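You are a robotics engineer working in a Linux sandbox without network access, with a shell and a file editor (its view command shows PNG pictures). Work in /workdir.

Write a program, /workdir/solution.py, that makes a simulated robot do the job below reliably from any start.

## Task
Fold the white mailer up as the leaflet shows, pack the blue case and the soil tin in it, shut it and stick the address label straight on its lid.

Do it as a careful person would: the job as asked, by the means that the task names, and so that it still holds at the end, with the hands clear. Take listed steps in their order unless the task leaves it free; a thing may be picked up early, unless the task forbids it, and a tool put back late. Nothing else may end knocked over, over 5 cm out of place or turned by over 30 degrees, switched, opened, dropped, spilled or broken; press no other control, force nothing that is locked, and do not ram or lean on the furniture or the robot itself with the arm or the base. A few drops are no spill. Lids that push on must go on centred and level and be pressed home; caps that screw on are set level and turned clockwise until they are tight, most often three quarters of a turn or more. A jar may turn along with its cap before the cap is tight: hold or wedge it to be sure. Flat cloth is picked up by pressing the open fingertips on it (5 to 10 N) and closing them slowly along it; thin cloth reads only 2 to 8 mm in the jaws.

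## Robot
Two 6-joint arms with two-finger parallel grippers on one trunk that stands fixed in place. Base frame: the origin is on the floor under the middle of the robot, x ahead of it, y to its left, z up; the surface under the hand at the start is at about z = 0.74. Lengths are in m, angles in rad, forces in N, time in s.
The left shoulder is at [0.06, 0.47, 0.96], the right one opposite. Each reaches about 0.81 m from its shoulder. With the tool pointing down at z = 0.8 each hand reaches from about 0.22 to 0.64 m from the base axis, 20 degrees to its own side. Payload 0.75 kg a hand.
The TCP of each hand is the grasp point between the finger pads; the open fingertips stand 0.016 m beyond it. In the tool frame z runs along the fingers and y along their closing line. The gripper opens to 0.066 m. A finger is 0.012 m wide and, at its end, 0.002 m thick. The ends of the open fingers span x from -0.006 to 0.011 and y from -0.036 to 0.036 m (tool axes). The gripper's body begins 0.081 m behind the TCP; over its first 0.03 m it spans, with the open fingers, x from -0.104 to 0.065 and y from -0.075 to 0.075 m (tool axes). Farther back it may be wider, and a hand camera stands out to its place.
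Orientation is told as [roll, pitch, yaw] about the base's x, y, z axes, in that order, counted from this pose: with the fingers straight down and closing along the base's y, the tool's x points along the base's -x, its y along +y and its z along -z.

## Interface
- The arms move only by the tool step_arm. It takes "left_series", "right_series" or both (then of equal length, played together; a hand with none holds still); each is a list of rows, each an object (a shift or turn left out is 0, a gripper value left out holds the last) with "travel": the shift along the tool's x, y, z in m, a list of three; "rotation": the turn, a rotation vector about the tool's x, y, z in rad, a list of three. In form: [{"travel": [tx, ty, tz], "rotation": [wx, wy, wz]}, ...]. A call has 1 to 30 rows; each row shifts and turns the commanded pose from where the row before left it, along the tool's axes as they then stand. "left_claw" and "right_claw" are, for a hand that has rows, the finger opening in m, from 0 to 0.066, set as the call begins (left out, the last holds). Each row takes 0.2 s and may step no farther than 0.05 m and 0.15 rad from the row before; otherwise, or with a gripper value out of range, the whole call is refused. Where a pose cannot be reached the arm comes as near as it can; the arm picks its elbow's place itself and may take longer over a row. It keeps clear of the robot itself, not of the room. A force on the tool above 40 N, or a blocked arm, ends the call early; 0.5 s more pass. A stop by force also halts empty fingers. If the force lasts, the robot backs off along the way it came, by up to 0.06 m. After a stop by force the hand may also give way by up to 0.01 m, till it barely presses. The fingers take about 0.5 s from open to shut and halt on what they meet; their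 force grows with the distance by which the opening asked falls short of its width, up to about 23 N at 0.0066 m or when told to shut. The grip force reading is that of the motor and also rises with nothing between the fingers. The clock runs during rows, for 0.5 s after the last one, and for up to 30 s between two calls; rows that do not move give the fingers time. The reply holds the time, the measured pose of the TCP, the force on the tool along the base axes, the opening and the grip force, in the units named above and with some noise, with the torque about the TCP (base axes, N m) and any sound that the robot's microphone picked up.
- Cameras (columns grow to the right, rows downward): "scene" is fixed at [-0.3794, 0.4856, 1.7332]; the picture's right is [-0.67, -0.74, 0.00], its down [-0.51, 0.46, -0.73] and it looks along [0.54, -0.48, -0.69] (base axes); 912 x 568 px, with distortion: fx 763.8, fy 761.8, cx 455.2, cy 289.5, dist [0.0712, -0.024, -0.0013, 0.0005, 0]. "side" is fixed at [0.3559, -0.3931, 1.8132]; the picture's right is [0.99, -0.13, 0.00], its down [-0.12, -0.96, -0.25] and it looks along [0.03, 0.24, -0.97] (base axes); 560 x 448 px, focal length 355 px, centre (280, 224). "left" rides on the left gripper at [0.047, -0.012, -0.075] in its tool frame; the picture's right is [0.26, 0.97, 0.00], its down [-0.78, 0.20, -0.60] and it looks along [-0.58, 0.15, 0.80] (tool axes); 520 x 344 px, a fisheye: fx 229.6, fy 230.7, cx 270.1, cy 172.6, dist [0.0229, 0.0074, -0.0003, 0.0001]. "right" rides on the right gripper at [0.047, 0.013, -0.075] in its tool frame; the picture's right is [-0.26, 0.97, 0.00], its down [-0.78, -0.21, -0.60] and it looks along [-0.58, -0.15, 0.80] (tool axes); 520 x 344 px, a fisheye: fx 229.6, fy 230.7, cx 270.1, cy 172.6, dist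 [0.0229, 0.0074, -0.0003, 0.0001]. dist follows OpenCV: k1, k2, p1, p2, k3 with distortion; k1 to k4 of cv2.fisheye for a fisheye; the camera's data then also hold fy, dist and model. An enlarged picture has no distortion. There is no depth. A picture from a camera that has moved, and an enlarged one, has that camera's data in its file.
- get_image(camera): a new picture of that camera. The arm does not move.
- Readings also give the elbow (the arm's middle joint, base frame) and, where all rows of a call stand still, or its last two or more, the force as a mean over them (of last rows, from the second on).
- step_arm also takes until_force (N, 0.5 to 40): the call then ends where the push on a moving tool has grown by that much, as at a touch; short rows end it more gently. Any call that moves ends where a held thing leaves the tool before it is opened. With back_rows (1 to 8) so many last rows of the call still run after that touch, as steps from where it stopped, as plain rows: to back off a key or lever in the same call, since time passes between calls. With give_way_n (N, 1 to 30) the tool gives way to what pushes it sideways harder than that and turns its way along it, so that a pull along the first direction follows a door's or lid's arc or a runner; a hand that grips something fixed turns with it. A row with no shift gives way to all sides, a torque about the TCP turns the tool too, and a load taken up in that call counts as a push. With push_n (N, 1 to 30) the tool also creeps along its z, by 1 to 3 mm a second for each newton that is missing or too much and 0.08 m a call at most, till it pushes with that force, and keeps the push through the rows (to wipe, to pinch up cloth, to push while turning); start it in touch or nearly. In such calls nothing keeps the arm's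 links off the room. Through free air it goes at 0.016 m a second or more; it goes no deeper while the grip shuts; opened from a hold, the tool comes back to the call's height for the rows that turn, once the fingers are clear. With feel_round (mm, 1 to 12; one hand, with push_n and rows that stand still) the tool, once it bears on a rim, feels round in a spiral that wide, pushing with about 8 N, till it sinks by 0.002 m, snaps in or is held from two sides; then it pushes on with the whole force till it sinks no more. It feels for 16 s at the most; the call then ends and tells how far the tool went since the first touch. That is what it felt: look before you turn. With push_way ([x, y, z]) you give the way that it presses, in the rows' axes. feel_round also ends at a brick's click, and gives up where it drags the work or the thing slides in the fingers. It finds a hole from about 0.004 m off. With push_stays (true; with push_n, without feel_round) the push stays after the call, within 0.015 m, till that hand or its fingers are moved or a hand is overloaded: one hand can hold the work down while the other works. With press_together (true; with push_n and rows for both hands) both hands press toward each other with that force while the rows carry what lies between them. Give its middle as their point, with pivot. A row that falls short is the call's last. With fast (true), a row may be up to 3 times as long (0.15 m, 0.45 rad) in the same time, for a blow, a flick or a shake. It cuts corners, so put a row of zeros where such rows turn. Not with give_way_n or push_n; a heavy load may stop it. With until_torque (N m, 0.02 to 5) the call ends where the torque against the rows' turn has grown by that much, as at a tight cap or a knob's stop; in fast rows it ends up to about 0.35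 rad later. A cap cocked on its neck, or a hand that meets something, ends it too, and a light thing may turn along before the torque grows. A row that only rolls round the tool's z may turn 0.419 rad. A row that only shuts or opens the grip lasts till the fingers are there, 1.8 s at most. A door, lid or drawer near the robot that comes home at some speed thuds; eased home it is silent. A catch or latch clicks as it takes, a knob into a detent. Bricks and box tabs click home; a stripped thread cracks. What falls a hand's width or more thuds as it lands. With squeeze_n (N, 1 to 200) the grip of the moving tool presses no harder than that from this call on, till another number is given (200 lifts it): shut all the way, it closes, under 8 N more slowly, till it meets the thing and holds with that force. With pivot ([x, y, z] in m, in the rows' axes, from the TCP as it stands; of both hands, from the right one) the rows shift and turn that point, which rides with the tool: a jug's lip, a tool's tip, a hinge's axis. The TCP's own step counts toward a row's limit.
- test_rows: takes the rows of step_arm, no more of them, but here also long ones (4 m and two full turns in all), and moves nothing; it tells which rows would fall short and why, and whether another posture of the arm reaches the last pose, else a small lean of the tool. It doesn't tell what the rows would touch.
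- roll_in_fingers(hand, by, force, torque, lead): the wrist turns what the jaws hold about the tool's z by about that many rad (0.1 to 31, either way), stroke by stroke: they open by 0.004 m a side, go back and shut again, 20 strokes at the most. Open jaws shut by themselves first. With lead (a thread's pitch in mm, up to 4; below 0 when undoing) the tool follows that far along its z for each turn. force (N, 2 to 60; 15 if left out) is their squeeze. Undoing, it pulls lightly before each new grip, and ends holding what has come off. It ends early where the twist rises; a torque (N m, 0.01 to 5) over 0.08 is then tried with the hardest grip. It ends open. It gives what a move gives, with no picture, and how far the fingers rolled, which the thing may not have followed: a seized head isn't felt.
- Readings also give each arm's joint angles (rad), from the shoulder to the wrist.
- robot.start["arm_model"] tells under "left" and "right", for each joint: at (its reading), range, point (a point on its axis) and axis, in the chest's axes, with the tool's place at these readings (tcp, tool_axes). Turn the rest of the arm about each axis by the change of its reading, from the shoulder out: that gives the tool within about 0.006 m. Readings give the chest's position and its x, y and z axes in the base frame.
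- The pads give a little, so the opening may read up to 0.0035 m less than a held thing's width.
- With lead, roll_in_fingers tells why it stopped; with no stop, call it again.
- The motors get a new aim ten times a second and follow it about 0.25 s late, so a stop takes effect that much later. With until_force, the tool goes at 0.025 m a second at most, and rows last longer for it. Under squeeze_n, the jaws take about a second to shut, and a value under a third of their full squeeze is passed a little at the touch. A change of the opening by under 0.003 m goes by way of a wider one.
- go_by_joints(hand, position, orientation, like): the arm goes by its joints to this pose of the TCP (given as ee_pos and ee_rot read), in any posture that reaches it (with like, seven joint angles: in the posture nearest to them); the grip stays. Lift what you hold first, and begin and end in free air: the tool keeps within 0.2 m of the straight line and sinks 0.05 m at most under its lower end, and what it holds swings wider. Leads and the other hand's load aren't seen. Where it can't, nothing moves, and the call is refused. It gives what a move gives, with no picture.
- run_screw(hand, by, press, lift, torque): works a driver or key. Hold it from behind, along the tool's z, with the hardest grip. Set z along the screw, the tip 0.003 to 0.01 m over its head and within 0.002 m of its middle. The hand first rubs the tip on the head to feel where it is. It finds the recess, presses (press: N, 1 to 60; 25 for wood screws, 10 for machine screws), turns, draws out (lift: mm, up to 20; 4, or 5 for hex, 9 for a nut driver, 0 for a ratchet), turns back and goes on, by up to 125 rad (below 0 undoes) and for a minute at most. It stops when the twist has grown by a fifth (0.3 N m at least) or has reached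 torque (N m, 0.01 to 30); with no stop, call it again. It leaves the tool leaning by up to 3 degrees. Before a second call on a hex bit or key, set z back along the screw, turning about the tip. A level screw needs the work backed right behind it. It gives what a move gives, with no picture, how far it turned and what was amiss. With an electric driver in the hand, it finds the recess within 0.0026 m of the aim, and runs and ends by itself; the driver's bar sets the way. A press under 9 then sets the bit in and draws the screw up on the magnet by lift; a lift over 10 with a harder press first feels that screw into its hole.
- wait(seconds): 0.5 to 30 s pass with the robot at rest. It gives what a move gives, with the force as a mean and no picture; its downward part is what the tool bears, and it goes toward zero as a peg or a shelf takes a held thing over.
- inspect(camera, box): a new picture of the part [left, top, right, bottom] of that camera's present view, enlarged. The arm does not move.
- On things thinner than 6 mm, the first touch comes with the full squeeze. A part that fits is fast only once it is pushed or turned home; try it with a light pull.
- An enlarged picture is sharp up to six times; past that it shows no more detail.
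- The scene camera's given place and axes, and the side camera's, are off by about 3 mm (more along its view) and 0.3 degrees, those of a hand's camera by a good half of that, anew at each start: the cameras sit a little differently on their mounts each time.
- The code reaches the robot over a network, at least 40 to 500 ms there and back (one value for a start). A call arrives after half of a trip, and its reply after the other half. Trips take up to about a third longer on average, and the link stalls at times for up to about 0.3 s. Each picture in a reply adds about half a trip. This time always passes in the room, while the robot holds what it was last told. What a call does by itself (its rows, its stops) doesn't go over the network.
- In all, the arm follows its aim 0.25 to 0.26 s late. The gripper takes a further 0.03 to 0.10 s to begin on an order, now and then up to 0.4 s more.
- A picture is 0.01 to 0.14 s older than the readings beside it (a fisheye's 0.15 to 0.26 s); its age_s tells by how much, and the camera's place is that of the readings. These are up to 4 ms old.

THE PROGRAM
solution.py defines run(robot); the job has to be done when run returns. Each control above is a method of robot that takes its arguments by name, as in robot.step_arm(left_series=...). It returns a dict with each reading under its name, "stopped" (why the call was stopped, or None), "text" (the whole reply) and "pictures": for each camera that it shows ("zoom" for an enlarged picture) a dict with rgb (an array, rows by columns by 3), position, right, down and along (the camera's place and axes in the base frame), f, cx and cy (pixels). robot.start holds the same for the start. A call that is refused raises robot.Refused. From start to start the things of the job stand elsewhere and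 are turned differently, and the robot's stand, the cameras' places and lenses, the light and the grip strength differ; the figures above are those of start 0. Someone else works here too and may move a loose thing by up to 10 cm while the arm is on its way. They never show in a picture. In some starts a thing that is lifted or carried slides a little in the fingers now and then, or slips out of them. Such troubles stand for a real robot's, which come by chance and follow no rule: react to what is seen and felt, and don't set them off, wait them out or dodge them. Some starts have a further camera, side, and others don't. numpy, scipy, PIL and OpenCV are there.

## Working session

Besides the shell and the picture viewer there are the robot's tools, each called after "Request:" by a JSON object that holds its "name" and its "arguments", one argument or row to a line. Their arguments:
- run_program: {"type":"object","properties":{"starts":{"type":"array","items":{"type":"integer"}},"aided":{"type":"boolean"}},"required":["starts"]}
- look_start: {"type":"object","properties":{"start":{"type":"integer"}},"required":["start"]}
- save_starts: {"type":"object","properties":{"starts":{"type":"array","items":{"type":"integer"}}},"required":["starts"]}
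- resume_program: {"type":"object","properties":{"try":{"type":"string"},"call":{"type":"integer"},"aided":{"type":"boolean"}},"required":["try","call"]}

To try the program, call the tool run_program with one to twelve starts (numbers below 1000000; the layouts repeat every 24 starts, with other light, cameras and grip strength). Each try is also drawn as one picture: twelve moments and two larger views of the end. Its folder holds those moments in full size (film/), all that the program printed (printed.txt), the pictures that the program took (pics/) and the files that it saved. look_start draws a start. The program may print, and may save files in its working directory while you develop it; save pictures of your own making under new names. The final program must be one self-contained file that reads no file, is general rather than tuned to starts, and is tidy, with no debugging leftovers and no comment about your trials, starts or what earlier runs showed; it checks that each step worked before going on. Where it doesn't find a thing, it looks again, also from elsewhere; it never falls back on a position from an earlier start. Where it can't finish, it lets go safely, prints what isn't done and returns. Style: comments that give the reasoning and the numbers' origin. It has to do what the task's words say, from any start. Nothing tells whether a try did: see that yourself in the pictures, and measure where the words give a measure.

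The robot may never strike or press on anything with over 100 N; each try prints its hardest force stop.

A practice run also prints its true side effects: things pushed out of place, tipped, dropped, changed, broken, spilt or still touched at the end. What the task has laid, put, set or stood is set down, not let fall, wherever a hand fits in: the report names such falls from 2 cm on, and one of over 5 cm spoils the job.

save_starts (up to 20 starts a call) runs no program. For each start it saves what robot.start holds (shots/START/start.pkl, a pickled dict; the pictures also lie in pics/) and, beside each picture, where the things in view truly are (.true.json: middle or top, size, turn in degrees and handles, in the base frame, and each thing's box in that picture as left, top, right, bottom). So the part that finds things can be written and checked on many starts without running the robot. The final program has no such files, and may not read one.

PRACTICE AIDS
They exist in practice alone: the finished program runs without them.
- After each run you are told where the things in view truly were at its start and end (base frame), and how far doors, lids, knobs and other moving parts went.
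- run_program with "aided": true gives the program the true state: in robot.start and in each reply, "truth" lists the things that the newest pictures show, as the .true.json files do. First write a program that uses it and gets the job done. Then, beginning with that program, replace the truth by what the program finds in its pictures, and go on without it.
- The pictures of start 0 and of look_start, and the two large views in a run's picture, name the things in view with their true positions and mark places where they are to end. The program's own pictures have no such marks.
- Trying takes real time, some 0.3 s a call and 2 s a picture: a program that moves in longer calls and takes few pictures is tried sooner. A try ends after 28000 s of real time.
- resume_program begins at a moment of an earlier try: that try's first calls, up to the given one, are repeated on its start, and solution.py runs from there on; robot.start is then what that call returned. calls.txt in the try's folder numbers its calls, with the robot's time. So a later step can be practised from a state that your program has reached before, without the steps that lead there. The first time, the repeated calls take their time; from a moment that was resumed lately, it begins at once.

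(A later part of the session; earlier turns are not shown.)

```bash
cd /workdir/dev; cat fold.py L.py B.py seq.py
```

```text
from bot import *
SG={'right':1,'left':-1}; OTHER={'right':'left','left':'right'}
class Dry(Bot):
    """no robot: prints clearances of every move"""
    def __init__(s,x,y,yaw):
        class R: start=pickle.load(open('/workdir/shots/14/start.pkl','rb'))
        Bot.__init__(s,R); s.frame(x,y,yaw); s.A={}; s.dry=True; s.acc=None
    def save(s,n): pass
    def reframe(s,*a): pass
    def check(s,Q,claw): pass
    def snap(s,*a,**k): pass
    def play(s,Q,claw={},learn=False,kw={}):
        if s.acc is None: s.acc=dict(hh=99,el=180,w5=180,w6=0,x=999,hit={})
        c=s.acc
        for h,g in claw.items(): s.arm[h].claw=s.arm[h].gap=g
        for i in range(len(next(iter(Q.values())))):
            C={}
            for h,a in s.arm.items():
                if h in Q: a.q=Q[h][i].copy(); a.goal=a.q.copy()
                p,R=s.tip(h,np.zeros(3)); C[h]=geo.cloud(p,R,a.claw)
                if h in Q and hasattr(s,'sweep'): s.sweep.append(C[h])
                if h in Q:
                    d=np.degrees(a.q); c['el']=min(c['el'],d[2]);c['w5']=min(c['w5'],abs(d[4]));c['w6']=max(c['w6'],abs(d[5]),abs(d[3]))
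                    c['x']=min(c['x'],geo.cloud(*a.pose(),a.claw)[:,0].min())
                pn=geo.panels(s.A)
                for k,P in geo.parts(a.claw).items():
                    P=p+P@R.T
                    if k[0]=='f': P=P[((P-p)@R)[:,2]<4]
                    else: c['hit'][h[0]+' low']=min(c['hit'].get(h[0]+' low',999),P[:,2].min())
                    if P[:,2].min()>240: continue
                    for n,x in pn.items():
                        if n in getattr(s,'skip',()): continue
                        d=geo.sdist(x,P).min()
                        if d<5: kk=f'{h[0]} {k}-{n}'; c['hit'][kk]=min(c['hit'].get(kk,9),d)
            c['hh']=min(c['hh'],cKDTree(C['left']).query(C['right'],distance_upper_bound=99)[0].min())
    def show(s,tag='',*a,**k):
        if s.acc: c=s.acc; print(tag,' '.join(f'{k}={v:.0f}' for k,v in c.items() if k!='hit'),'|',', '.join(f'{k} {v:.0f}' for k,v in c['hit'].items() if 'low' not in k or v<45))
        s.acc=None
def corner(R,toward,gap):
    """lower corner of the fingertip that lies toward a direction"""
    p=tipof(R,toward,gap); p[0]=2.5-6*np.clip(R[2,0]/.1,-1,1); return p
def FLAP(n):
    s=1 if n[0]=='R' else -1
    if n=='FW': return np.array([-42,-59,1.5]),-Y,58.3
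    if n=='TF': return np.array([48,231.5,1.5]),Y,53.
    x,y,L={'FE':(90,-82,56.3),'BE':(90,82,56.3),'IW':(158,0,58.),'LW':(82.5,183,50.)}[n[1:]]
    return np.array([s*x,y,1.5]),s*X,L
ZT={'right':3.7,'left':2.8}
def upright(out,big,tilt=0,twist=0,toward=None):
    """closing line along out; tilt>0: body leans outward; twist: body leans along the hinge toward `toward`"""
    ax=np.cross(out,Z); w=np.cross(Z,toward)*np.radians(twist) if twist else np.zeros(3)
    return turn(-ax*np.radians(tilt))@turn(w)@tool(-Z,out,big)
def lift(b,h,n,*a):
    for dt in(0,-.7,.7,-1.4):
        if lift1(b,h,n,*a,dt=dt): return
        b.reframe()
    raise SystemExit
def lift1(b,h,n,big,toward,tw0=0,tw1=0,angle=36,dt=0):
    c,out,L=FLAP(n); gap=min(66,L+11); t0=np.degrees(2.8/(gap+2))+dt; H=[h]
    R0=upright(out,big,t0,tw0,toward); hi={h:corner(R0,-out,gap)}; p=c+out*(L-gap+3); p[2]=ZT[h]
    b.go(**{h:[(p+65*Z,R0),p+25*Z]},claw={h:gap},pt=hi,push={h:(0,0,0)})
    b.go(**{h:p+4*Z},pt=hi,step=12)
    b.go(**{h:p},pt=hi,step=2,push={h:(0,0,-11)},hold=1)
    hi={h:corner(R0,-out,gap-9)};dry=hasattr(b,'dry')
    b.go(**{h:p},pt=hi,step=2,claw={h:gap-(9 if dry else 26)},hold=4,kw={'squeeze_n':6.5}); g=b.arm[h].gap
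    b.arm[h].claw=g
    b.go(**{h:(p,upright(out,big,t0-angle,tw1,toward))},pt=hi,rstep=.1); b.show(f'up {n} g{g:.1f}',H,hi); ok=b.arm[h].gap>gap-20
    p,R=b.tip(h,TIP,True)
    b.go(**{h:p+3*Z},push={h:(0,0,0)},claw={h:min(66,b.arm[h].gap+8)},hold=1,kw={'squeeze_n':200})
    b.go(**{h:[p+3*Z-25*R[:,2]+10*Z,(p+55*Z,R0)]},step=15)
    if hasattr(b,'dry'): b.A[n]=12
    return ok
def hold(b,h,p,az,tilt,flip=0,gap=40,F=10,up=70):
    R=lean(az,tilt,flip); k={h:corner(R,R[:,1],gap)*[1,0,1]}; p=np.array([*p,ZT[h]])
    b.go(**{h:[(p+up*Z,R),p+8*Z]},claw={h:gap},pt=k,push={h:(0,0,0)})
    b.go(**{h:p},pt=k,step=4,push={h:(0,0,-F)},hold=1)
def unhold(b,h,to=None,up=70):
    p=b.tip(h,TIP,True)[0]
    b.go(**{h:[p+10*Z,p+up*Z]+([to] if to else [])},push={h:(0,0,0)})
def fold(b,h,n,big,toward,tw=0,to=172,dwell=0,t1=25,rest=88):
    c,out,L=FLAP(n); H=[h]; gap=50; r=L-9
    Rr=lambda t:upright(out,big,t,tw,toward); R=Rr(10); lo={h:corner(R,out,gap)}; e=c+out*(L+7); e[2]=ZT[h]-2
    b.skip=(n,)
    b.go(**{h:[(e+65*Z,R),e+8*Z]},claw={h:gap},pt=lo,push={h:(0,0,0)})
    b.go(**{h:e+Z*.5},pt=lo,step=4,hold=1)
    b.go(**{h:[c+out*(L-3)+Z*.5]+arc(c,out,L-4,4,45)+arc(c,out,r,45,80)},pt=lo,step=9)
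    P=arc(c,out,r,80,to); lo={h:corner(R,out,26)}
    b.go(**{h:[P[0],P[0]]+[(p,Rr(10+(t1-10)*(i+1)/len(P))) for i,p in enumerate(P)]},pt=lo,step=12,hold=dwell*5,claw={h:26}); b.show('fold '+n,H,lo)
    P=arc(c,out,r+3,to,80)
    b.go(**{h:P+[P[-1]+25*Z+10*out]},pt=lo,step=20)
    if hasattr(b,'dry'): b.A[n]=rest
    b.skip=()
def drag(b,x,y,yaw):
    for k in range(3):
        y0=np.degrees(np.arctan2(b.Rb[1,0],b.Rb[0,0])); g=1 if hasattr(b,'dry') else 1.25
        if abs(yaw-y0)<2 and np.hypot(x-b.o[0],y-b.o[1])<7: return
        drag1(b,b.o[0]+g*(x-b.o[0]),b.o[1]+g*(y-b.o[1]),y0+g*(yaw-y0))
def drag1(b,x,y,yaw,d=138,F=5):
    y0=np.degrees(np.arctan2(b.Rb[1,0],b.Rb[0,0])); Q=rz(yaw-y0); t=b.Rb.T@(np.array([x,y,740.])-b.o)
    R={h:lean(90+SG[h]*60,10) for h in HANDS}; k={h:corner(R[h],R[h][:,1],24)*[1,0,1] for h in HANDS}
    if abs(yaw-y0)>.1: pass
    p={h:np.array([SG[h]*d,0,ZT[h]]) for h in HANDS}; D={h:Q@p[h]+t-p[h] for h in HANDS}
    b.go(**{h:[(p[h]+75*Z+SG[h]*15*X,R[h]),p[h]+8*Z] for h in HANDS},claw={h:24 for h in HANDS},push={h:(0,0,0) for h in HANDS},pt=k)
    b.go(**p,step=4,push={h:(0,0,-F) for h in HANDS},hold=1,pt=k)
    b.go(**{h:(p[h]+D[h],Q@R[h]) for h in HANDS},step=8,rstep=.06,push={h:D[h]/max(np.linalg.norm(D[h]),5)*3-F*Z for h in HANDS},hold=1,pt=k); b.show('drag',pt=k)
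    b.go(**{h:[p[h]+D[h]+10*Z,p[h]+D[h]+75*Z+SG[h]*15*X] for h in HANDS},push={h:(0,0,0) for h in HANDS},pt=k)
    if hasattr(b,'dry'): b.frame(x,y,yaw)
    b.reframe()
def curl(b,h,dwell=3):
    s=SG[h];out=s*X;n=h[0].upper()+'IW';b.skip=(n,);H=[h]
    R=upright(out,Y,10);lo={h:corner(R,out,50)};P=lambda *a:[np.array([s*x,0,z+ZT[h]-3.]) for x,z in a]
    b.go(**{h:[(P((223,66))[0],R)]+P((223,9))},claw={h:50},pt=lo,push={h:(0,0,0)})
    b.go(**{h:P((223,1.5))},pt=lo,step=4,hold=1)
    b.go(**{h:P((213,2),(205,18),(196,30))},pt=lo,step=9);b.show('c1',H,lo)
    b.go(**{h:[(P((180,26))[0],upright(out,Y,3)),(P((160,20))[0],upright(out,Y,-12))]},pt=lo,step=9,hold=3);b.show('c2',H,lo)
    b.go(**{h:[(P((148,52))[0],upright(out,Y,0))]},pt=lo,step=12);b.show('c2b',H,lo)
    lo={h:corner(R,out,26)};p=P((148,52),(148,52),(124,68),(112,55))
    b.go(**{h:[(q,upright(out,Y,t)) for q,t in zip(p,(0,0,5,10))]},pt=lo,step=12,claw={h:26});b.show('c3',H,lo)
    b.go(**{h:P((108,35),(110,13))},pt=lo,step=12,hold=dwell*5);b.show('c4',H,lo)
    b.go(**{h:P((108,40),(125,75),(150,110))},pt=lo,step=20);b.show('c5',H,lo)
    b.skip=()
from fold import *
from seq import park,parks
def pose(s,out=0,fwd=0):
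    """closing line along X, big mount to the front; body leans outward on side s and forward"""
    return rx(fwd)@ry(s*out)@tool(-Z,X,-Y)
def P3(b,h,x,y,z): return np.array([x,y,z+ZT[h]-3.])
def press(b,h,x,y,out=20,fwd=0,F=9,up=70,flip=0):
    R=pose(SG[h],out,fwd)@rz(flip); p=P3(b,h,x,y,3.5)
    b.go(**{h:[(p+up*Z,R),p+8*Z]},claw={h:0},push={h:(0,0,0)})
    b.go(**{h:p},step=4,push={h:(0,0,-F)},hold=1)
def earpose(b,h,sy,th,beta,r,e):
    s=SG[h];W=rx(sy*th)@ry(s*10)
    return P3(b,h,s*90,sy*59,1.5)+W@[0,sy*r,e],W@rx(sy*beta)@pose(s)
def wait(b,t):
    if not hasattr(b,'dry'): b.last=b.r.wait(seconds=t); b.calls+=1; b.save(f'c{b.calls}')
def grip(b,h,p,R,gap=36,N=14,back=50):
    b.fly(**{h:(p-back*R[:,2],R)},claw={h:gap}); b.go(**{h:p},step=15)
    b.go(**{h:p},claw={h:0},hold=4,kw={'squeeze_n':N}); b.show('gripped',[h])
def swing(b,h,sy,t0,t1,*g):
    n='BW' if sy>0 else 'FW'; b.skip=[x+n[0]+'E' for x in 'LR']+[n,'L','TF','LLW','RLW']*(sy>0)
    b.go(**{h:[earpose(b,h,sy,t,*g) for t in np.linspace(t0,t1,7)[1:]]},step=8); b.show('swing',[h]); b.skip=b.skip[:2]
    if hasattr(b,'dry'): b.A[n]=t1; b.go(**{h:earpose(b,h,sy,t1,*g)}); b.show('   end')
G1=(-12,25,40);G2=(-60,36,30)
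def away(b,h,y=0): b.fly(**{h:((SG[h]*150,y,135),pose(SG[h],8))})
def letgo(b,h,back=60,gap=30):
    p,R=b.tip(h,TIP,True)
    b.go(**{h:p},claw={h:gap},hold=2,push={h:(0,0,0)},kw={'squeeze_n':200}); b.go(**{h:p-back*R[:,2]},step=20); b.skip=()
def setA(b,**k):
    if hasattr(b,'dry'): b.A.update(k)
def ears(b):
    parks(b)
    for h in ('right','left'):
        S=h[0].upper(); s=SG[h]; o=OTHER[h]
        lift(b,h,S+'BE',Y,-Y,0,12); b.reframe()
        lift(b,h,S+'FE',Y,-Y); b.reframe()
        lift(b,h,S+'IW',Y,-Y); b.reframe(); park(b,h)
    for h in ('right','left'):
        S=h[0].upper(); s=SG[h]; o=OTHER[h]
        press(b,o,-s*72,0,22,flip=180); b.reframe()
        fold(b,h,S+'FE',Y,-Y,0,to=155,rest=80)
        fold(b,h,S+'BE',Y,-Y,0,to=155,rest=80); park(b,h)
        unhold(b,o); park(b,o); b.show('ears')
def earpt(b,h,sy,th,r=38,e=38,more=0):
    W=rx(sy*th)@ry(SG[h]*10); v=np.array([0,sy*r,e]); v=v*(1+more/np.linalg.norm(v))
    return P3(b,h,SG[h]*90,sy*59,1.5)+W@v
def stay(b,h): return b.tip(h,TIP,True)[0]
def crank(b,h,sy,f0,f1,to=92,dwell=0,out=12,down=12):
    s=SG[h]; o=OTHER[h]; n='BW' if sy>0 else 'FW'; b.skip=(h[0].upper()+n[0]+'E',)
    Rt=lambda t:pose(s,out,f0+(f1-f0)*t/to)
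    def F(t,el=None):
        ps=np.radians(t+45); return (0.62*np.radians(el if el is not None else 9+.39*t)+.04)/.054*np.array([0,-sy*np.sin(ps),np.cos(ps)])
    def to_(T,f):
        if hasattr(b,'dry'): b.A[n]=T[0]-10
        b.go(**{h:[(earpt(b,h,sy,t,more=1.5),Rt(t)) for t in T],o:stay(b,o)},step=6,push={h:f,o:-.7*f*[0,1,0]-down*Z},ramp=True)
        if hasattr(b,'dry'): b.show('sweep'); b.A[n]=T[-1]; b.go(**{h:earpt(b,h,sy,T[-1])})
        b.show('crank')
    grip(b,h,earpt(b,h,sy,0),Rt(0),N=11,back=50)
    for T in ((6,12),(22,32),(42,52,62),(72,82,to)): to_(T,F(T[-1]))
    if dwell: wait(b,dwell); b.show('dwelt',[h])
    to_((80,68,58),np.zeros(3)); setA(b,**{n:58})
    letgo(b,h); b.show('cranked')
def walls(b):
    b.fly(left=((-150,0,135),pose(-1,8)),right=((100,-20,135),lean(180,27,180)))
    hold(b,'right',(8,-26),180,27,180,gap=16,F=12); b.reframe()
    crank(b,'left',1,0,30,dwell=10); b.reframe()
    crank(b,'left',-1,0,0,to=85); b.reframe()
def holdfront(b):
    R=ry(-15)@tool(-Z,Y,-X); h='left'; k={h:tipof(R,-Y,50)}; b.skip=('FW',)
    b.fly(left=((-75,-80,110),R),claw={h:50}); b.go(left=[P3(b,h,-68,-110,70),P3(b,h,-58,-105,33)],pt=k,step=15)
    b.go(left=P3(b,h,-58,-72,36),pt=k,step=8); b.show('pushed',[h])
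    for g,y in((30,-65),(12,-61)): b.go(left=P3(b,h,-58,y+g/2-3,36),claw={h:g},hold=1,step=6)
    b.go(left=P3(b,h,-58,-60,36),claw={h:0},hold=3);setA(b,FW=88)
    b.go(left=P3(b,h,-58,-60,36),push={h:(0,2.5,-6)},hold=1); b.show('front held')
    unhold(b,'right',up=100); b.show('let go'); b.reframe()
def raise1(b,h,y=-15):
    s=SG[h];out=s*X;S=h[0].upper();b.skip=(S+'IW',S+'WT',S+'OW');H=[h];P=lambda *a:[P3(b,h,s*x,y,z) for x,z in a]
    R=pose(s,10);lo={h:corner(R,out,50)}
    b.go(**{h:[(P((223,110))[0],R)]+P((223,9))},claw={h:50},pt=lo,push={h:(0,0,0)})
    b.go(**{h:P((223,1.5))},pt=lo,step=4,hold=1)
    b.go(**{h:P((213,2),(205,18),(196,30),(180,52))},pt=lo,step=9);b.show('r1',H,lo)
    b.go(**{h:P((160,72),(130,92),(96,100))},pt=lo,step=12);b.show('r2',H,lo)
    b.go(**{h:[(p,pose(s,20)) for p in P((80,98),(65,90),(55,78))]},pt=lo,step=12);b.show('r3',H,lo)
    b.go(**{h:P((80,110),(120,140),(200,140))},pt=lo,step=25);b.show('r4',H,lo)
def roll(b,h,y=-15):
    s=SG[h];out=s*X;S=h[0].upper();H=[h];P=lambda *a:[P3(b,h,s*x,y,z) for x,z in a]
    R=pose(s,12);hi={h:corner(R,-out,66)}
    b.go(**{h:[(P((185,135))[0],R)]+P((180,80))},claw={h:66},pt=hi)
    b.go(**{h:[(p,pose(s,o)) for p,o in zip(P((140,85),(100,98),(75,98),(55,85)),(15,22,25,25))]},pt=hi,step=12);b.show('v1',H,hi)
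def vee(b,h,y=-15):
    s=SG[h];out=s*X;S=h[0].upper();H=[h];P=lambda *a:[P3(b,h,s*x,y,z) for x,z in a]
    for gap,o,x,z in((60,20,46,68),(54,12,46,52),(46,5,52,38),(35,0,61,28),(22,0,73,22)):
        R=pose(s,o);hi={h:tipof(R,-out,gap)}
        b.go(**{h:(P((x,z))[0],R)},claw={h:gap},pt=hi,step=6,hold=1);b.show('v',H,hi)
    b.go(**{h:P((89.5,20))},claw={h:0},step=6,hold=4);b.show('squeezed',H)
if __name__=='__main__':
    b=Dry(345,5,-90);parks(b);b.A=dict(RFE=80,LFE=80,RBE=80,LBE=80,RIW=10,LIW=10);walls(b);holdfront(b);raise1(b,'right');roll(b,'right');setA(b,BW=88);vee(b,'right')
from L import *
def M(t,k=.62): return k*np.radians(9+.42*t)
def overfold(b,h,n,big,toward,tw=0,to=168,dwell=1,t1=14,k=.62,down=13,rest=88,share=.6):
    c,out,L=FLAP(n); o=OTHER[h]; r=L-9; Rr=lambda t:upright(out,big,t,tw,toward); R=Rr(10); b.skip=(n,)
    lo={h:corner(R,out,50)}; e=c+out*(L+7); e[2]=ZT[h]-1.5
    b.go(**{h:[(e+65*Z,R),e+8*Z]},claw={h:50},pt=lo,push={h:(0,0,0)}); b.go(**{h:e},pt=lo,step=4,hold=1)
    def mv(P,t,g,f=1,**kw):
        a=np.radians(t); F=f*M(t,k)/r*1e3*(Z*np.cos(a)-out*np.sin(a)); lo={h:corner(R,out,g)}
        b.go(**{h:P,o:stay(b,o)},pt=lo,claw={h:g},push={h:F,o:-share*F*[1,1,0]-down*Z},ramp=True,**kw); b.show(f'{n}{t}',pt=lo)
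    mv([c+out*(L-3)+Z*.5]+arc(c,out,L-4,4,45),45,50,step=9)
    mv(arc(c,out,r,45,90),90,50,step=9)
    P=arc(c,out,r,90,130); mv([P[0]]+[(p,Rr(10+(t1-10)*(i+1)/len(P))) for i,p in enumerate(P)],130,24,step=12)
    mv(arc(c,out,r,130,to),to,24,step=12,hold=5*dwell)
    P=arc(c,out,r+2,to,84); mv(P,84,24,f=0,step=15)
    b.go(**{h:P[-1]+30*Z+12*out},pt={h:corner(R,out,24)},step=20); setA(b,**{n:rest}); b.skip=(); b.show('rest')
def swing(b,h,to=160):
    s=SG[h]; n=h[0].upper()+'FE'; b.skip=(n,); R=ry(s*8)@tool(-Z,Y,s*X)
    def P(f,z=40):
        a=np.radians(f); return P3(b,h,s*(90+40*np.cos(a)+11*np.sin(a)),-59+40*np.sin(a)-11*np.cos(a),z)
    b.fly(**{h:(P(-15,95),R)},claw={h:0}); b.go(**{h:P(-15)})
    b.go(**{h:[P(f) for f in np.linspace(0,to,12)]},step=15,hold=3); b.show('swung',[h])
    b.go(**{h:[P(f) for f in np.linspace(to,70,5)[1:]]+[P(70,95)]},step=25); setA(b,**{n:82}); b.skip=(); b.show('ear')
def stage1(b):
    parks(b); lift(b,'right','RBE',Y,-Y,0,12); b.reframe()
    lift(b,'right','RIW',Y,-Y); b.reframe(); park(b,'right')
    lift(b,'left','LBE',Y,-Y,0,12); b.reframe(); lift(b,'left','LIW',Y,-Y); b.reframe(); park(b,'left')
    for h in ('right','left'):
        o=OTHER[h]; press(b,o,-SG[h]*72,20,22,flip=180); b.reframe()
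        fold(b,h,h[0].upper()+'BE',Y,-Y,0,to=165,rest=85); park(b,h); unhold(b,o); park(b,o)
    drag(b,378,0,-90); parks(b); b.show('stage1')
def floor(b,h,x,y,F=12,gap=10):
    R=lean(90+90*SG[h],27,180); b.fly(**{h:((x+SG[h]*45,y,110),R)}); hold(b,h,(x,y),90+90*SG[h],27,180,gap=gap,F=F,up=75); b.reframe()
def leave(b,h): unhold(b,h,up=100); p,R=b.tip(h,TIP,True); b.go(**{h:(SG[h]*170,0,130)})
def stage2(b):
    b.fly(left=((-40,-80,120),tool(-Z,Y,-X)))
    lift(b,'left','FW',-X,-X); b.reframe(); b.go(left=(-70,-90,100))
    floor(b,'right',40,16,13)
    overfold(b,'left','FW',-X,-X,12); b.reframe()
    swing(b,'left'); b.go(left=(-170,-20,130)); leave(b,'right')
    floor(b,'left',-32,5); swing(b,'right'); b.go(right=(170,-20,130)); leave(b,'left'); b.show('stage2')
def stage3(b,to=87):
    floor(b,'right',8,-22); h,o='left','right'; sy=1; b.skip=('LBE',)
    Rt=lambda t:pose(-1,12,30*t/90)
    def F(t):
        ps=np.radians(t+45); return (M(t)+.02)/.054*np.array([0,-np.sin(ps),np.cos(ps)])
    b.fly(left=((-120,60,120),Rt(0))); grip(b,h,earpt(b,h,sy,0),Rt(0),N=11,back=50)
    for T in ((6,12),(22,32),(42,52,62),(72,80,to)):
        f=F(T[-1]) if T[-1]<80 else np.array([0,-2,-8.]); setA(b,BW=T[0]-10)
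        b.go(**{h:[(earpt(b,h,sy,t,more=1.5),Rt(t)) for t in T],o:stay(b,o)},step=6,push={h:f,o:-.7*f*[0,1,0]-12*Z},ramp=True); b.show('crank')
    setA(b,BW=to)
    b.go(left=stay(b,h),claw={h:0},kw={'squeeze_n':200},push={h:(0,0,-10)},hold=2); b.show('firm')
    p=stay(b,o); b.go(right=[p+10*Z,p+[20,-5,62],p+[130,-25,72]],push={o:(0,0,0)}); b.show('alone'); b.reframe()
if __name__=='__main__':
    b=Dry(378,0,-90);parks(b);b.A=dict(RBE=85,LBE=85,RIW=10,LIW=10);b.acc=None;stage2(b);stage3(b)
from fold import *
def park(b,h,y=20): b.go(**{h:((SG[h]*200,y,140),upright(SG[h]*X,Y,20))},step=45)
def parks(b,y=20): b.go(**{h:((SG[h]*200,y,140),upright(SG[h]*X,Y,20)) for h in HANDS},step=45)
def part1(b):
    parks(b); drag(b,310,-12,-106); parks(b); b.show('dragged')
    lift(b,'right','TF',-X,X,10,10); b.reframe()
    lift(b,'right','RLW',Y,-Y,10,28,31); b.reframe()
    lift(b,'right','RBE',Y,-Y,0,12); b.reframe(); park(b,'right',100)
    hold(b,'left',(-55,145),0,27,180); b.reframe()
    fold(b,'right','TF',-X,X,28,t1=15,dwell=1)
    fold(b,'right','RLW',Y,-Y,5,dwell=1)
    unhold(b,'left',up=15);hold(b,'left',(-55,88),0,27,180,up=15); b.reframe()
    fold(b,'right','RBE',Y,-Y,0,to=155)
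    unhold(b,'left'); park(b,'right'); b.show('end')
def part2(b):
    drag(b,303,-8,-79); park(b,'right'); b.show('dragged')
    lift(b,'left','LLW',Y,-Y,10,28,31); b.reframe()
    lift(b,'left','LBE',Y,-Y,0,12); b.reframe(); park(b,'left',100)
    hold(b,'right',(25,150),180,27,180); b.reframe()
    fold(b,'left','LLW',Y,-Y,0,dwell=1,t1=33)
    unhold(b,'right',up=15);hold(b,'right',(27,85),180,27,180,up=15); b.reframe()
    fold(b,'left','LBE',Y,-Y,0,to=155)
    unhold(b,'right'); park(b,'right'); b.show('end')
def part3(b):
    drag(b,350,-15,-90); parks(b);b.show('dragged')
    for h,S,x in(('right','R',-55),('left','L',27)):
        s=SG[h];o=OTHER[h]
        lift(b,h,S+'FE',Y,-Y); b.reframe()
        lift(b,h,S+'IW',Y,-Y); b.reframe(); park(b,h)
        hold(b,o,(x,-86),90-s*90,27,180); b.reframe()
        fold(b,h,S+'FE',Y,-Y,0,to=155);park(b,h)
        unhold(b,o,up=15);hold(b,o,(x if s>0 else 45,0),90-s*90,27,180,up=15); b.reframe()
        curl(b,h)
        unhold(b,o);park(b,h);park(b,o)
if __name__=='__main__':
    b=Dry(324,5,-89);part1(b);part2(b);part3(b)
```

```bash
cd /workdir/dev; cat geo.py util.py; cat fit0.py kin0.py; cat ../runs/045_start14/printed.txt | cut -c1-220
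```

```text
from arm import *
from scipy.spatial import cKDTree
def boxpts(x,y,z,d=9):
    g=[np.linspace(a,b,max(2,int((b-a)/d)+1)) for a,b in(x,y,z)]
    P=np.stack(np.meshgrid(*g,indexing='ij'),-1).reshape(-1,3)
    return P[((P==P.min(0))|(P==P.max(0))).any(1)]
BODY={'rail':boxpts((-20,25),(-76,76),(-99,-73)),'plate':boxpts((-35,32),(-50,50),(-104,-97)),'cam':boxpts((45,66),(-22,22),(-94,-71)),
 'mount':boxpts((-110,-35),(-26,26),(-137,-94)),'motor':boxpts((-35,20),(-22,22),(-215,-99))}
def finger(gap,sg):
    P=[]
    for d in np.arange(0,90,4.):
        s=min(d/66,1)
        for x in np.linspace(-3.5-24.5*s,8.5+20.5*s,3+int(s*5)):
            for y in(6*d/73,2+min(24*d/51,24)): P.append([x,sg*(gap/2+y),16-d])
    return np.array(P)
def parts(gap): return dict(BODY,fp=finger(gap,1),fm=finger(gap,-1))
def cloud(p,R,gap): return p+np.vstack(list(parts(gap).values()))@R.T
def armcloud(a,q,gap):
    p,R=a.fk(q); Rr,t=np.eye(3),np.zeros(3);pts=[]
    for ax,c,d in zip(a.axis,a.point,q-a.at):
        Q=turn(ax*d);pts.append(Rr@c+t);t,Rr=t+Rr@(c-Q@c),Rr@Q
    return cloud(p,R,gap),np.linspace(pts[2],pts[4],12)
# card: name -> (parent, hinge point, hinge axis, polygon) for the right half; mirrored for the left
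def panels(A):
    """A: angles by short names FW BW L T  and per side (R/L): FE BE OW WT IW LW"""
    out={}
    def sub(T,c,ax,a):
        Q=turn(np.array(ax,float)*np.radians(a));c=np.array([*c,1.5]);return T[0]@Q,T[0]@(c-Q@c)+T[1]
    def put(n,T,poly): out[n]=(T,np.array(poly,float))
    I=(np.eye(3),np.zeros(3));g=lambda k:A.get(k,0)
    put('floor',I,[(-93,-59),(93,-59),(93,59),(-93,59)])
    F=sub(I,(0,-59),(-1,0,0),g('FW'));B=sub(I,(0,59),(1,0,0),g('BW'));L=sub(B,(0,117),(1,0,0),g('L'));T=sub(L,(0,231.5),(1,0,0),g('TF'))
    put('FW',F,[(-91.5,-59),(-91.5,-117.3),(91.5,-117.3),(91.5,-59)]);put('BW',B,[(-91.5,59),(91.5,59),(91.5,117),(-91.5,117)])
    put('L',L,[(-83.5,117),(83.5,117),(83.5,231.5),(-83.5,231.5)]);put('TF',T,[(-78.5,231.5),(78.5,231.5),(78.5,270),(65,284.5),(-65,284.5),(-78.5,270)])
    for n,s in(('R',1),('L',-1)):
        m=lambda P,sy=1:[(s*x,sy*y) for x,y in P];ax=(0,-s,0)
        ear=[(90,62),(146.3,66),(146.3,99.3),(121,113.5),(90,115.3)]
        put(n+'FE',sub(F,(s*90,0),ax,g(n+'FE')),m(ear,-1));put(n+'BE',sub(B,(s*90,0),ax,g(n+'BE')),m(ear))
        put(n+'LW',sub(L,(s*82.5,0),ax,g(n+'LW')),m([(82.5,120),(99,126),(114,140),(132.5,168.5),(132.5,208.5),(82.5,225.5)]))
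        O=sub(I,(s*93,0),ax,g(n+'OW'));W=sub(O,(s*151,0),ax,g(n+'WT'));N=sub(W,(s*158,0),ax,g(n+'IW'))
        put(n+'OW',O,m([(93,-60.8),(151,-60.8),(151,60.8),(93,60.8)]));put(n+'WT',W,m([(151,-57),(158,-57),(158,57),(151,57)]))
        put(n+'IW',N,m([(158,-57),(216,-53.8),(216,53.8),(158,57)]))
    return out
def sdist(panel,P):
    """distance of points from a panel's 3 mm slab"""
    (R,t),poly=panel;Q=(P-t)@R;a=poly;b=np.roll(poly,-1,0);e=b-a
    u=np.clip(((Q[:,None,:2]-a)*e).sum(2)/(e*e).sum(1),0,1);d=np.linalg.norm(Q[:,None,:2]-a-u[...,None]*e,axis=2).min(1)
    cr=e[:,0]*(Q[:,None,1]-a[:,1])-e[:,1]*(Q[:,None,0]-a[:,0]);ins=(cr>=0).all(1)|(cr<=0).all(1)
    return np.hypot(np.where(ins,0,d),Q[:,2]-1.5)-1.5
def near(p,R,gap,A,lim=6):
    o=[];pn=panels(A)
    for k,P in parts(gap).items():
        P=p+P@R.T
        if P[:,2].min()<lim+3 and k[0]!='f' or P[:,2].min()<-1: o.append(f'{k}-table {P[:,2].min():.0f}')
        for n,x in pn.items():
            d=sdist(x,P)
            if d.min()<lim: o.append(f'{k}-{n} {d.min():.0f}'+(f'@{16-((P[d.argmin()]-p)@R)[2]:.0f}' if k[0]=='f' else ''))
    return ', '.join(o)
def draw(scenes,path='/tmp/v.png',k=.75):
    import cv2
    rows=[]
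    for A,hands in scenes:
        col=[]
        for M in(np.array([[1,0,0],[0,-1,0.]]),np.array([[1,0,0],[0,0,-1.]]),np.array([[0,1,0],[0,0,-1.]])):
            top=M[1,1]!=0;im=np.full((300 if top else 200,400,3),255,np.uint8);o=np.array([200,170 if top else 190])
            f=lambda P:(o+k*P@M.T).astype(np.int32)
            for (R,t),poly in panels(A).values(): cv2.polylines(im,[f(np.c_[poly,np.full(len(poly),1.5)]@R.T+t)],True,(0,0,0))
            for (p,R,g),c in zip(hands,((255,0,0),(0,0,255))):
                for P in parts(g).values(): cv2.polylines(im,[cv2.convexHull(f(p+P@R.T))],True,c)
            col.append(im)
        rows.append(np.vstack(col))
    cv2.imwrite(path,np.hstack(rows))
import json, numpy as np, cv2
from PIL import Image
def load(path):
    path=path[:-4] if path.endswith('.png') else path
    c=json.load(open(path+'.json'))
    for k in ('position','right','down','along','dist'):
        if k in c: c[k]=np.array(c[k],float)
    c['rgb']=np.array(Image.open(path+'.png').convert('RGB'))
    return c
def project(c,P):
    P=np.asarray(P,float)-c['position']
    x=P@c['right'];y=P@c['down'];z=P@c['along']
    f=c['f'];fy=c.get('fy',f);m=c.get('model')
    if m=='fisheye':
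        r=np.hypot(x,y)+1e-12;th=np.arctan2(r,z);k=c['dist']
        td=th*(1+k[0]*th**2+k[1]*th**4+k[2]*th**6+k[3]*th**8)
        u=x/r*td;v=y/r*td
    else:
        u=x/z;v=y/z
        if m=='radial':
            k1,k2,p1,p2,k3=c['dist'];r2=u*u+v*v;g=1+k1*r2+k2*r2**2+k3*r2**3
            u,v=u*g+2*p1*u*v+p2*(r2+2*u*u),v*g+p1*(r2+2*v*v)+2*p2*u*v
    return np.stack([f*u+c['cx'],fy*v+c['cy']],-1)
def rectify(c,o,ex,ey,xr,yr,res):
    xs=np.arange(xr[0],xr[1],res);ys=np.arange(yr[1],yr[0],-res)
    X,Y=np.meshgrid(xs,ys)
    P=np.asarray(o)+X[...,None]*np.asarray(ex)+Y[...,None]*np.asarray(ey)
    uv=project(c,P).astype(np.float32)
    return cv2.remap(c['rgb'],uv[...,0],uv[...,1],cv2.INTER_LINEAR)
import sys; sys.path.insert(0,'/workdir/dev')
from util import *
from lib0 import *
from scipy.optimize import least_squares
from scipy.ndimage import map_coordinates
HALF=[(0,284.5),(56.5,284.5),(65,282.8),(72,278),(76.8,271),(78.5,262.5),(78.5,233),(83.5,233),(83.5,225.5),(132.5,208.5),(132.5,168.5),(127,159),(121,149),(114,140),(107,132),(99,126),(92,122),(83.5,120),None,
 (91.5,115.3),(121,113.5),(146.3,99.3),(146.3,66),None,(153.3,60.8),(153.3,57),(216,53.8),(216,43),None,(216,19),(216,-19),None,(216,-43),(216,-53.8),(153.3,-57),(153.3,-60.8),None,
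 (146.3,-66),(146.3,-99.3),(121,-113.5),(91.5,-115.3),None,(91.5,-117.3),(11,-117.3)]
def samples(step=6):
    P=[];N=[]
    for sg in(1,-1):
        for a,b in zip(HALF,HALF[1:]):
            if a is None or b is None: continue
            a=np.array(a,float);b=np.array(b,float);L=np.linalg.norm(b-a)
            if L<7: continue
            t=(b-a)/L;n=np.array([-t[1],t[0]]);k=max(1,int(L/step))
            for i in range(k):
                q=a+(b-a)*(i+.5)/k;P.append([sg*q[0],q[1],0]);N.append([sg*n[0],n[1],0])
    return np.array(P)/1e3,np.array(N,float)
def moved(c,x):
    d=dict(c);Q=expm(x[3:]);d['position']=c['position']+x[:3]
    for k in('right','down','along'): d[k]=Q@c[k]
    return d
def fitcam(c,o,yaw,draw=None):
    P,N=samples();Rz=expm([0,0,yaw]);P=P@Rz.T+o;N=N@Rz.T
    rgb=c['rgb'].astype(np.float32);W=cv2.GaussianBlur(rgb[...,0],(0,0),.7)
    x=np.zeros(6)
    for rng in(25,14,8,4,3):
        d=moved(c,x);u=project(d,P);n=project(d,P+N*1e-3)-u
        T=np.c_[-N[:,1],N[:,0],N[:,2]];t=project(d,P+T*1e-3)-u;t/=np.linalg.norm(t,axis=1)[:,None]
        m=np.c_[t[:,1],-t[:,0]];m*=np.sign((m*n).sum(1))[:,None]
        s=np.arange(-rng-4,rng+4.01,.25);q=u[:,None]+s[None,:,None]*m[:,None]
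        prof=map_coordinates(W,[q[...,1],q[...,0]],order=1,cval=np.nan)
        g=prof[:,:-8]-prof[:,8:];g=np.nan_to_num(g);g[:,:12]=0;g[:,-12:]=0
        i=g.argmax(1);e=u+s[i+4][:,None]*m;out=e+4*m
        col=np.stack([map_coordinates(rgb[...,k],[out[:,1],out[:,0]],order=1) for k in range(3)],1)
        ok=(g.max(1)>25)&(col[:,1]>col[:,0]*1.08)&(col[:,1]>45)&((P-d['position'])@d['along']>0.01)
        f=lambda x:((project(moved(c,x),P[ok])-e[ok])*m[ok]).sum(1)
        r=least_squares(lambda x:np.r_[f(x),x[:3]/.03,x[3:]/.15],x,loss='cauchy',f_scale=max(.5,rng/6),x_scale=[.01]*3+[.03]*3);x=r.x
    res=f(x)
    if draw:
        im=cv2.resize(c['rgb'],None,fx=2,fy=2)
        for a in project(c,P): cv2.circle(im,tuple((a*2+.5).astype(int).tolist()),1,(0,0,255),-1)
        for a,k in zip(project(moved(c,x),P),ok): cv2.circle(im,tuple((a*2+.5).astype(int).tolist()),2,(255,0,0) if k else (255,255,0),-1)
        Image.fromarray(im).save(draw)
    return x,ok.sum(),np.median(abs(res))
if __name__=='__main__':
    st,log=pickle.load(open(sys.argv[1],'rb'));o=[float(sys.argv[2]),float(sys.argv[3]),.743];yaw=np.radians(float(sys.argv[4]))
    out=[]
    for k,e in enumerate(log):
        h=e['h'];c=e['img']['pictures'][h]
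        x,n,r=fitcam(c,o,yaw,f'/tmp/f{k}.png')
        p=np.array(e['img'][h+'_ee_pos'] if h+'_ee_pos' in e['img'] else e['last'][h+'_ee_pos'])
        dt=x[:3]+(expm(x[3:])-np.eye(3))@(p-c['position'])
        R=rpy2R(e['last'][h+'_ee_rot'])
        print(k,h,n,round(r,2),'dTCP',np.round(dt*1e3,1),'drot',np.round(np.degrees(x[3:]),1),'in tool',np.round(R.T@dt*1e3,1),np.round(np.degrees(R.T@x[3:]),1))
        out.append((h,e['last'][h+'_joint angles'],p,R,dt,x[3:],n,r))
    pickle.dump((st['arm_model'],out),open(sys.argv[1].replace('log','fit'),'wb'))
import sys; sys.path.insert(0,'/workdir/dev')
from lib0 import *
from scipy.optimize import least_squares
J=[0,1,3,4,5,6]
def fk(m,q,full=False):
    R=np.eye(3);t=np.zeros(3);ax=[];pt=[]
    for j,qq in zip(J,q):
        a=np.array(m['axis'][j]);a/=np.linalg.norm(a);c=np.array(m['point'][j]);Q=expm(a*(qq-m['at'][j]))
        ax.append(R@a);pt.append(R@c+t+[0,0,.96])
        t=t+R@(c-Q@c);R=R@Q
    U,_,V=np.linalg.svd(np.array(m['tool_axes']).T)
    out=R@np.array(m['tcp'])+t+[0,0,.96],R@U@V
    return out+(np.array(ax),np.array(pt)) if full else out
if __name__=='__main__':
    M,out=pickle.load(open(sys.argv[1],'rb'))
    np.set_printoptions(suppress=True,linewidth=200)
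    for h in('left','right'):
        D=[e for e in out if e[0]==h and e[6]>70];m=M[h]
        print('fk err',np.round([np.abs(fk(m,np.array(e[1])[J])[0]-e[2]).max()*1e3 for e in D],1))
        for mode in(0,1,2,3):
            def f(x):
                r=[]
                for _,q,p,R,dt,dw,n,_ in D:
                    q=np.array(q)[J];p0,R0_,ax,pt=fk(m,q,True)
                    d=x[:6].copy()
                    if mode>=2:
                        g=np.array([0,0,-1.]);com=[(pt[2],.6),(pt[4],.5),((p0+pt[4])/2,.8)]
                        tq=np.array([sum(w*np.cross(c-pt[j],g)@ax[j] for c,w in com[max(0,min(j-1,2)):]) for j in range(6)])
                        d+=x[12:18]*tq
                    p1,R1=fk(m,q+d)
                    if mode>=1: p1=p1+R1@x[6:9];R1=R1@expm(x[9:12])
                    if mode>=3: p1=p1+x[18:21]
                    r.append(np.r_[(p1-p0-dt)*1e3,np.degrees(rv(R1@R0_.T)-dw)*3])
                return np.array(r)
            x=least_squares(lambda x:np.r_[f(x).ravel(),x[:6],x[6:9]*300,x[9:12]*200,x[12:18]*5,x[18:]*100],np.zeros(21)).x
            r=f(x);print(h,mode,'off',np.round(np.degrees(x[:6]),2),'tool',np.round(x[6:9]*1e3,1),np.round(np.degrees(x[9:12]),2),'sag',np.round(x[12:18],3),np.round(x[18:]*1e3,1),'rms',np.round(r.std(0)/[1,1,1,3,3,3],2))
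        print(np.round(r/[1,1,1,3,3,3],1))
6 t10.9 up RBE g58.2 | r [84 84 5] e[1 2 1] F[5 -2 21] g55.9 || box[0 0 2]-89 RBE=38
13 t23.5 up RIW g56.7 | r [154  0  4] e[1 0 0] F[6 -3 19] g55.4 || box[-2 2 2]-89 RIW=34 RWT=4 RBE=14
21 t37.3 up LBE g60.8 | l [-84 80  4] e[0 -2 1] F[-7 -3 21] g57.7 || box[0 0 2]-89 LBE=40 RIW=11
28 t49.3 up LIW g59.3 | l [-154  -2  3] e[-1 -2 0] F[-5 -4 17] g58.0 || box[0 0 1]-89 LIW=30 LWT=9 LBE=15 RIW=11 RBE=14
37 t67.3 fold RBE | r [46 84 12] e[2 2 -2] F[0 0 1] g25.5 || box[1 1 1]-89 RBE=170 LBE=15 LIW=8
47 t87.2 fold LBE | l [-44 82 14] e[1 0 0] F[0 1 2] g26.0 || box[0 1 1]-89 LBE=167 RBE=88 RIW=11
54 t100.9 drag | l [-133  57  3] e[2 1 0] F[-2 -5 7] g24.2 | r [141 53  4] e[0 3 0] F[1 -5 8] g24.2 || box[2 48 1]-89 RWT=1 RIW=11 LIW=8 LBE=85 RBE=87
56 t105.3 stage1 | l [-198  19 138] e[2 -1 -2] F[3 2 -1] g23.9 | r [200 21 137] e[0 1 -3] F[-1 3 -1] g23.9 || box[0 0 2]-89 RIW=11 LIW=8 RWT=1 LBE=85 RBE=87
62 t116.9 up FW g61.9 | l [-43 -55  3] e[-1 -1 1] F[-7 -8 20] g59.8 || box[1 0 1]-89 FW=38 RIW=11 LIW=8 LBE=85
71 t133.0 FW45 | l [-41 -93 41] e[1 5 1] F[-1 -5 -4] g50.4 | r [36 15 6] e[1 -1 0] F[-1 2 14] g9.9 || box[0 2 1]-90 FW=53 RBE=87 RIW=11 LBE=85
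72 t135.2 FW90 | l [-52 -31 57] e[-10 28  6] F[-3 -2 1] g49.7 | r [34 16 6] e[0 0 0] F[7 1 22] g9.9 || box[-1 4 1]-91 FW=84 RBE=87 LBE=85 RIW=11
73 t136.9 FW130 | l [-65  0 30] e[-23 27 -9] F[-2 -2 1] g23.7 | r [34 16 6] e[0 0 0] F[-2 6 15] g9.9 || box[-1 4 1]-91 RBE=87 LBE=85 FW=52 LIW=8
  !! hands 11 table 53
74 t139.3 FW168 | l [-62  6  2] e[-20 17 -9] F[-8 -2 19] g22.9 | r [35 16 6] e[0 0 0] F[-2 2 13] g9.9 || box[-1 4 1]-91 LBE=85 RBE=87 FW=52 LIW=8
75 t141.6 FW84 | l [-41 -65 50] e[1 0 -2] F[2 3 -1] g23.7 | r [35 16 6] e[0 0 0] F[0 -2 15] g9.9 || box[-1 4 1]-91 FW=52 RBE=87 RIW=11 LBE=85
76 t142.6 rest | l [-34 -66 84] e[2 -2 -3] F[3 1 -1] g23.7 | r [35 16 6] e[0 0 0] F[0 -2 16] g9.9 || box[-1 4 1]-91 FW=52 RBE=87 RIW=11 LBE=85
79 t148.7 swung | l [-54 -35 40] e[2 0 1] F[-3 -3 0] g0.0 || box[0 0 1]-91 FW=52 RBE=87 LBE=85 LIW=8
80 t150.7 ear | l [-113 -24  94] e[1 1 -1] F[0 1 -2] g0.0 | r [35 13 6] e[0 0 0] F[0 -2 15] g9.9 || box[0 0 1]-91 RBE=87 FW=52 LIW=8 LBE=85
89 t165.2 swung | r [55 -33 39] e[-1 2 -2] F[2 -2 1] g0.0 || box[0 0 1]-91 FW=52 LBE=85 RBE=87 RIW=11
90 t167.2 ear | l [-26  2  5] e[0 -3 -1] F[-6 -7 20] g9.9 | r [114 -22 93] e[0 3 -3] F[0 1 -2] g0.0 || box[0 0 1]-91 FW=52 LBE=85 RIW=11 RBE=87
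93 t171.6 stage2 | l [-169  -1 130] e[1 -1 0] F[1 3 -1] g9.9 | r [171 -21 128] e[1 -1 -2] F[-1 1 -1] g0.0 || box[1 0 1]-91 LIW=8 RIW=11 LBE=85 RBE=87 FW=52
102 t189.1 gripped | l [-95 96 37] e[2 -1 -2] F[2 2 -2] g8.3 || box[-1 1 1]-91 LBE=85 FW=52 LIW=8
103 t190.6 crank | l [-99 90 42] e[-3 1 -5] F[2 8 -5] g2.3 | r [1 -24  6] e[-1 -2 0] F[-1 -4 15] g9.9 || box[-1 0 2]-90 LBE=79 FW=52 BW=7 LIW=8 RBE=87
104 t192.2 crank | l [-103  75  49] e[-6 4 -6] F[1 10 -5] g2.3 | r [0 -26  7] e[-2 -4 0] F[-1 -6 14] g9.9 || box[-3 -2 2]-89 tilt1 LBE=80 FW=52 BW=16 LIW=8 RBE=87
105 t194.6 crank | l [-99 43 52] e[-2 -1 -2] F[0 8 3] g3.4 | r [0 -27  6] e[-2 -5 0] F[4 -10 23] g10.1 || box[-3 -3 1]-88 LBE=84 FW=52 BW=49 LIW=8 RBE=87
106 t196.9 crank | l [-96 16 36] e[0 -6 -6] F[1 0 9] g3.9 | r [0 -27  6] e[-2 -4 0] F[3 -6 24] g10.1 || box[-3 -3 1]-88 LBE=85 FW=52 BW=80 LIW=8 RBE=87
107 t198.2 firm | l [-97 16 36] e[0 -6 -6] F[0 -2 4] g3.4 | r [0 -27  6] e[-2 -4 0] F[4 -4 24] g10.1 || box[-3 -3 1]-88 LBE=84 FW=52 BW=80 LIW=8 RBE=87
108 t200.2 alone | l [-100  19  36] e[-3 -4 -6] F[0 -2 4] g2.6 | r [131 -44 75] e[-1 3 -4] F[-2 2 -1] g9.9 || box[0 4 6]-86 tilt3 LBE=80 LOW=3 LIW=8 RIW=11 BW=80
```

View /workdir/start0/pics/000_scene.png

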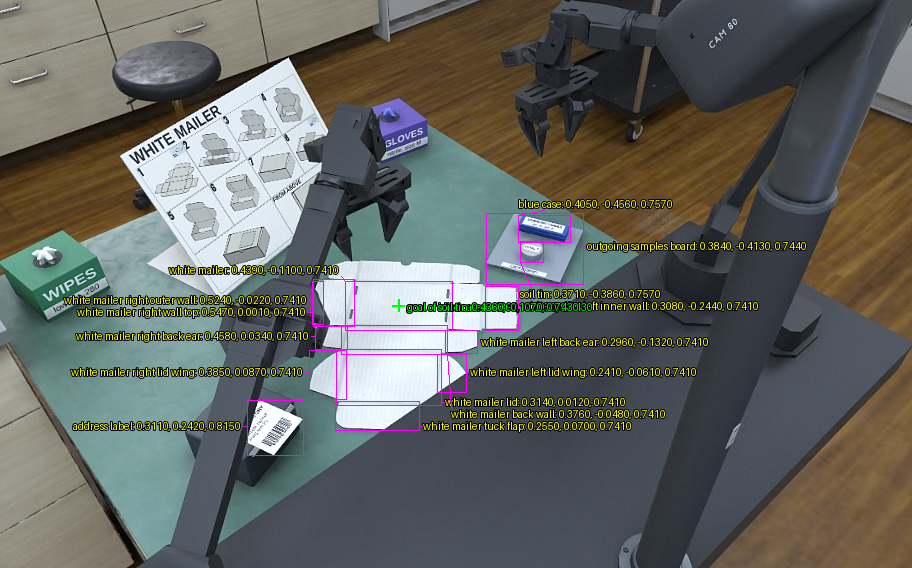

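```bash
cd /workdir; cat > solution.py <<'E'
import time
def run(robot):
    t=time.time()
    row=[{"travel":[0,0,-0.001]}]*15+[{"travel":[0,0,0.001]}]*15
    for i in range(4): r=robot.step_arm(left_series=row)
    t1=time.time()
    for i in range(3): robot.get_image(camera='left')
    t2=time.time()
    for i in range(3): robot.get_image(camera='scene')
    print(round(t%10000),round(t1-t,1),r['t'],round(t2-t1,1),round(time.time()-t2,1))
E
```

```text
(no output)
```

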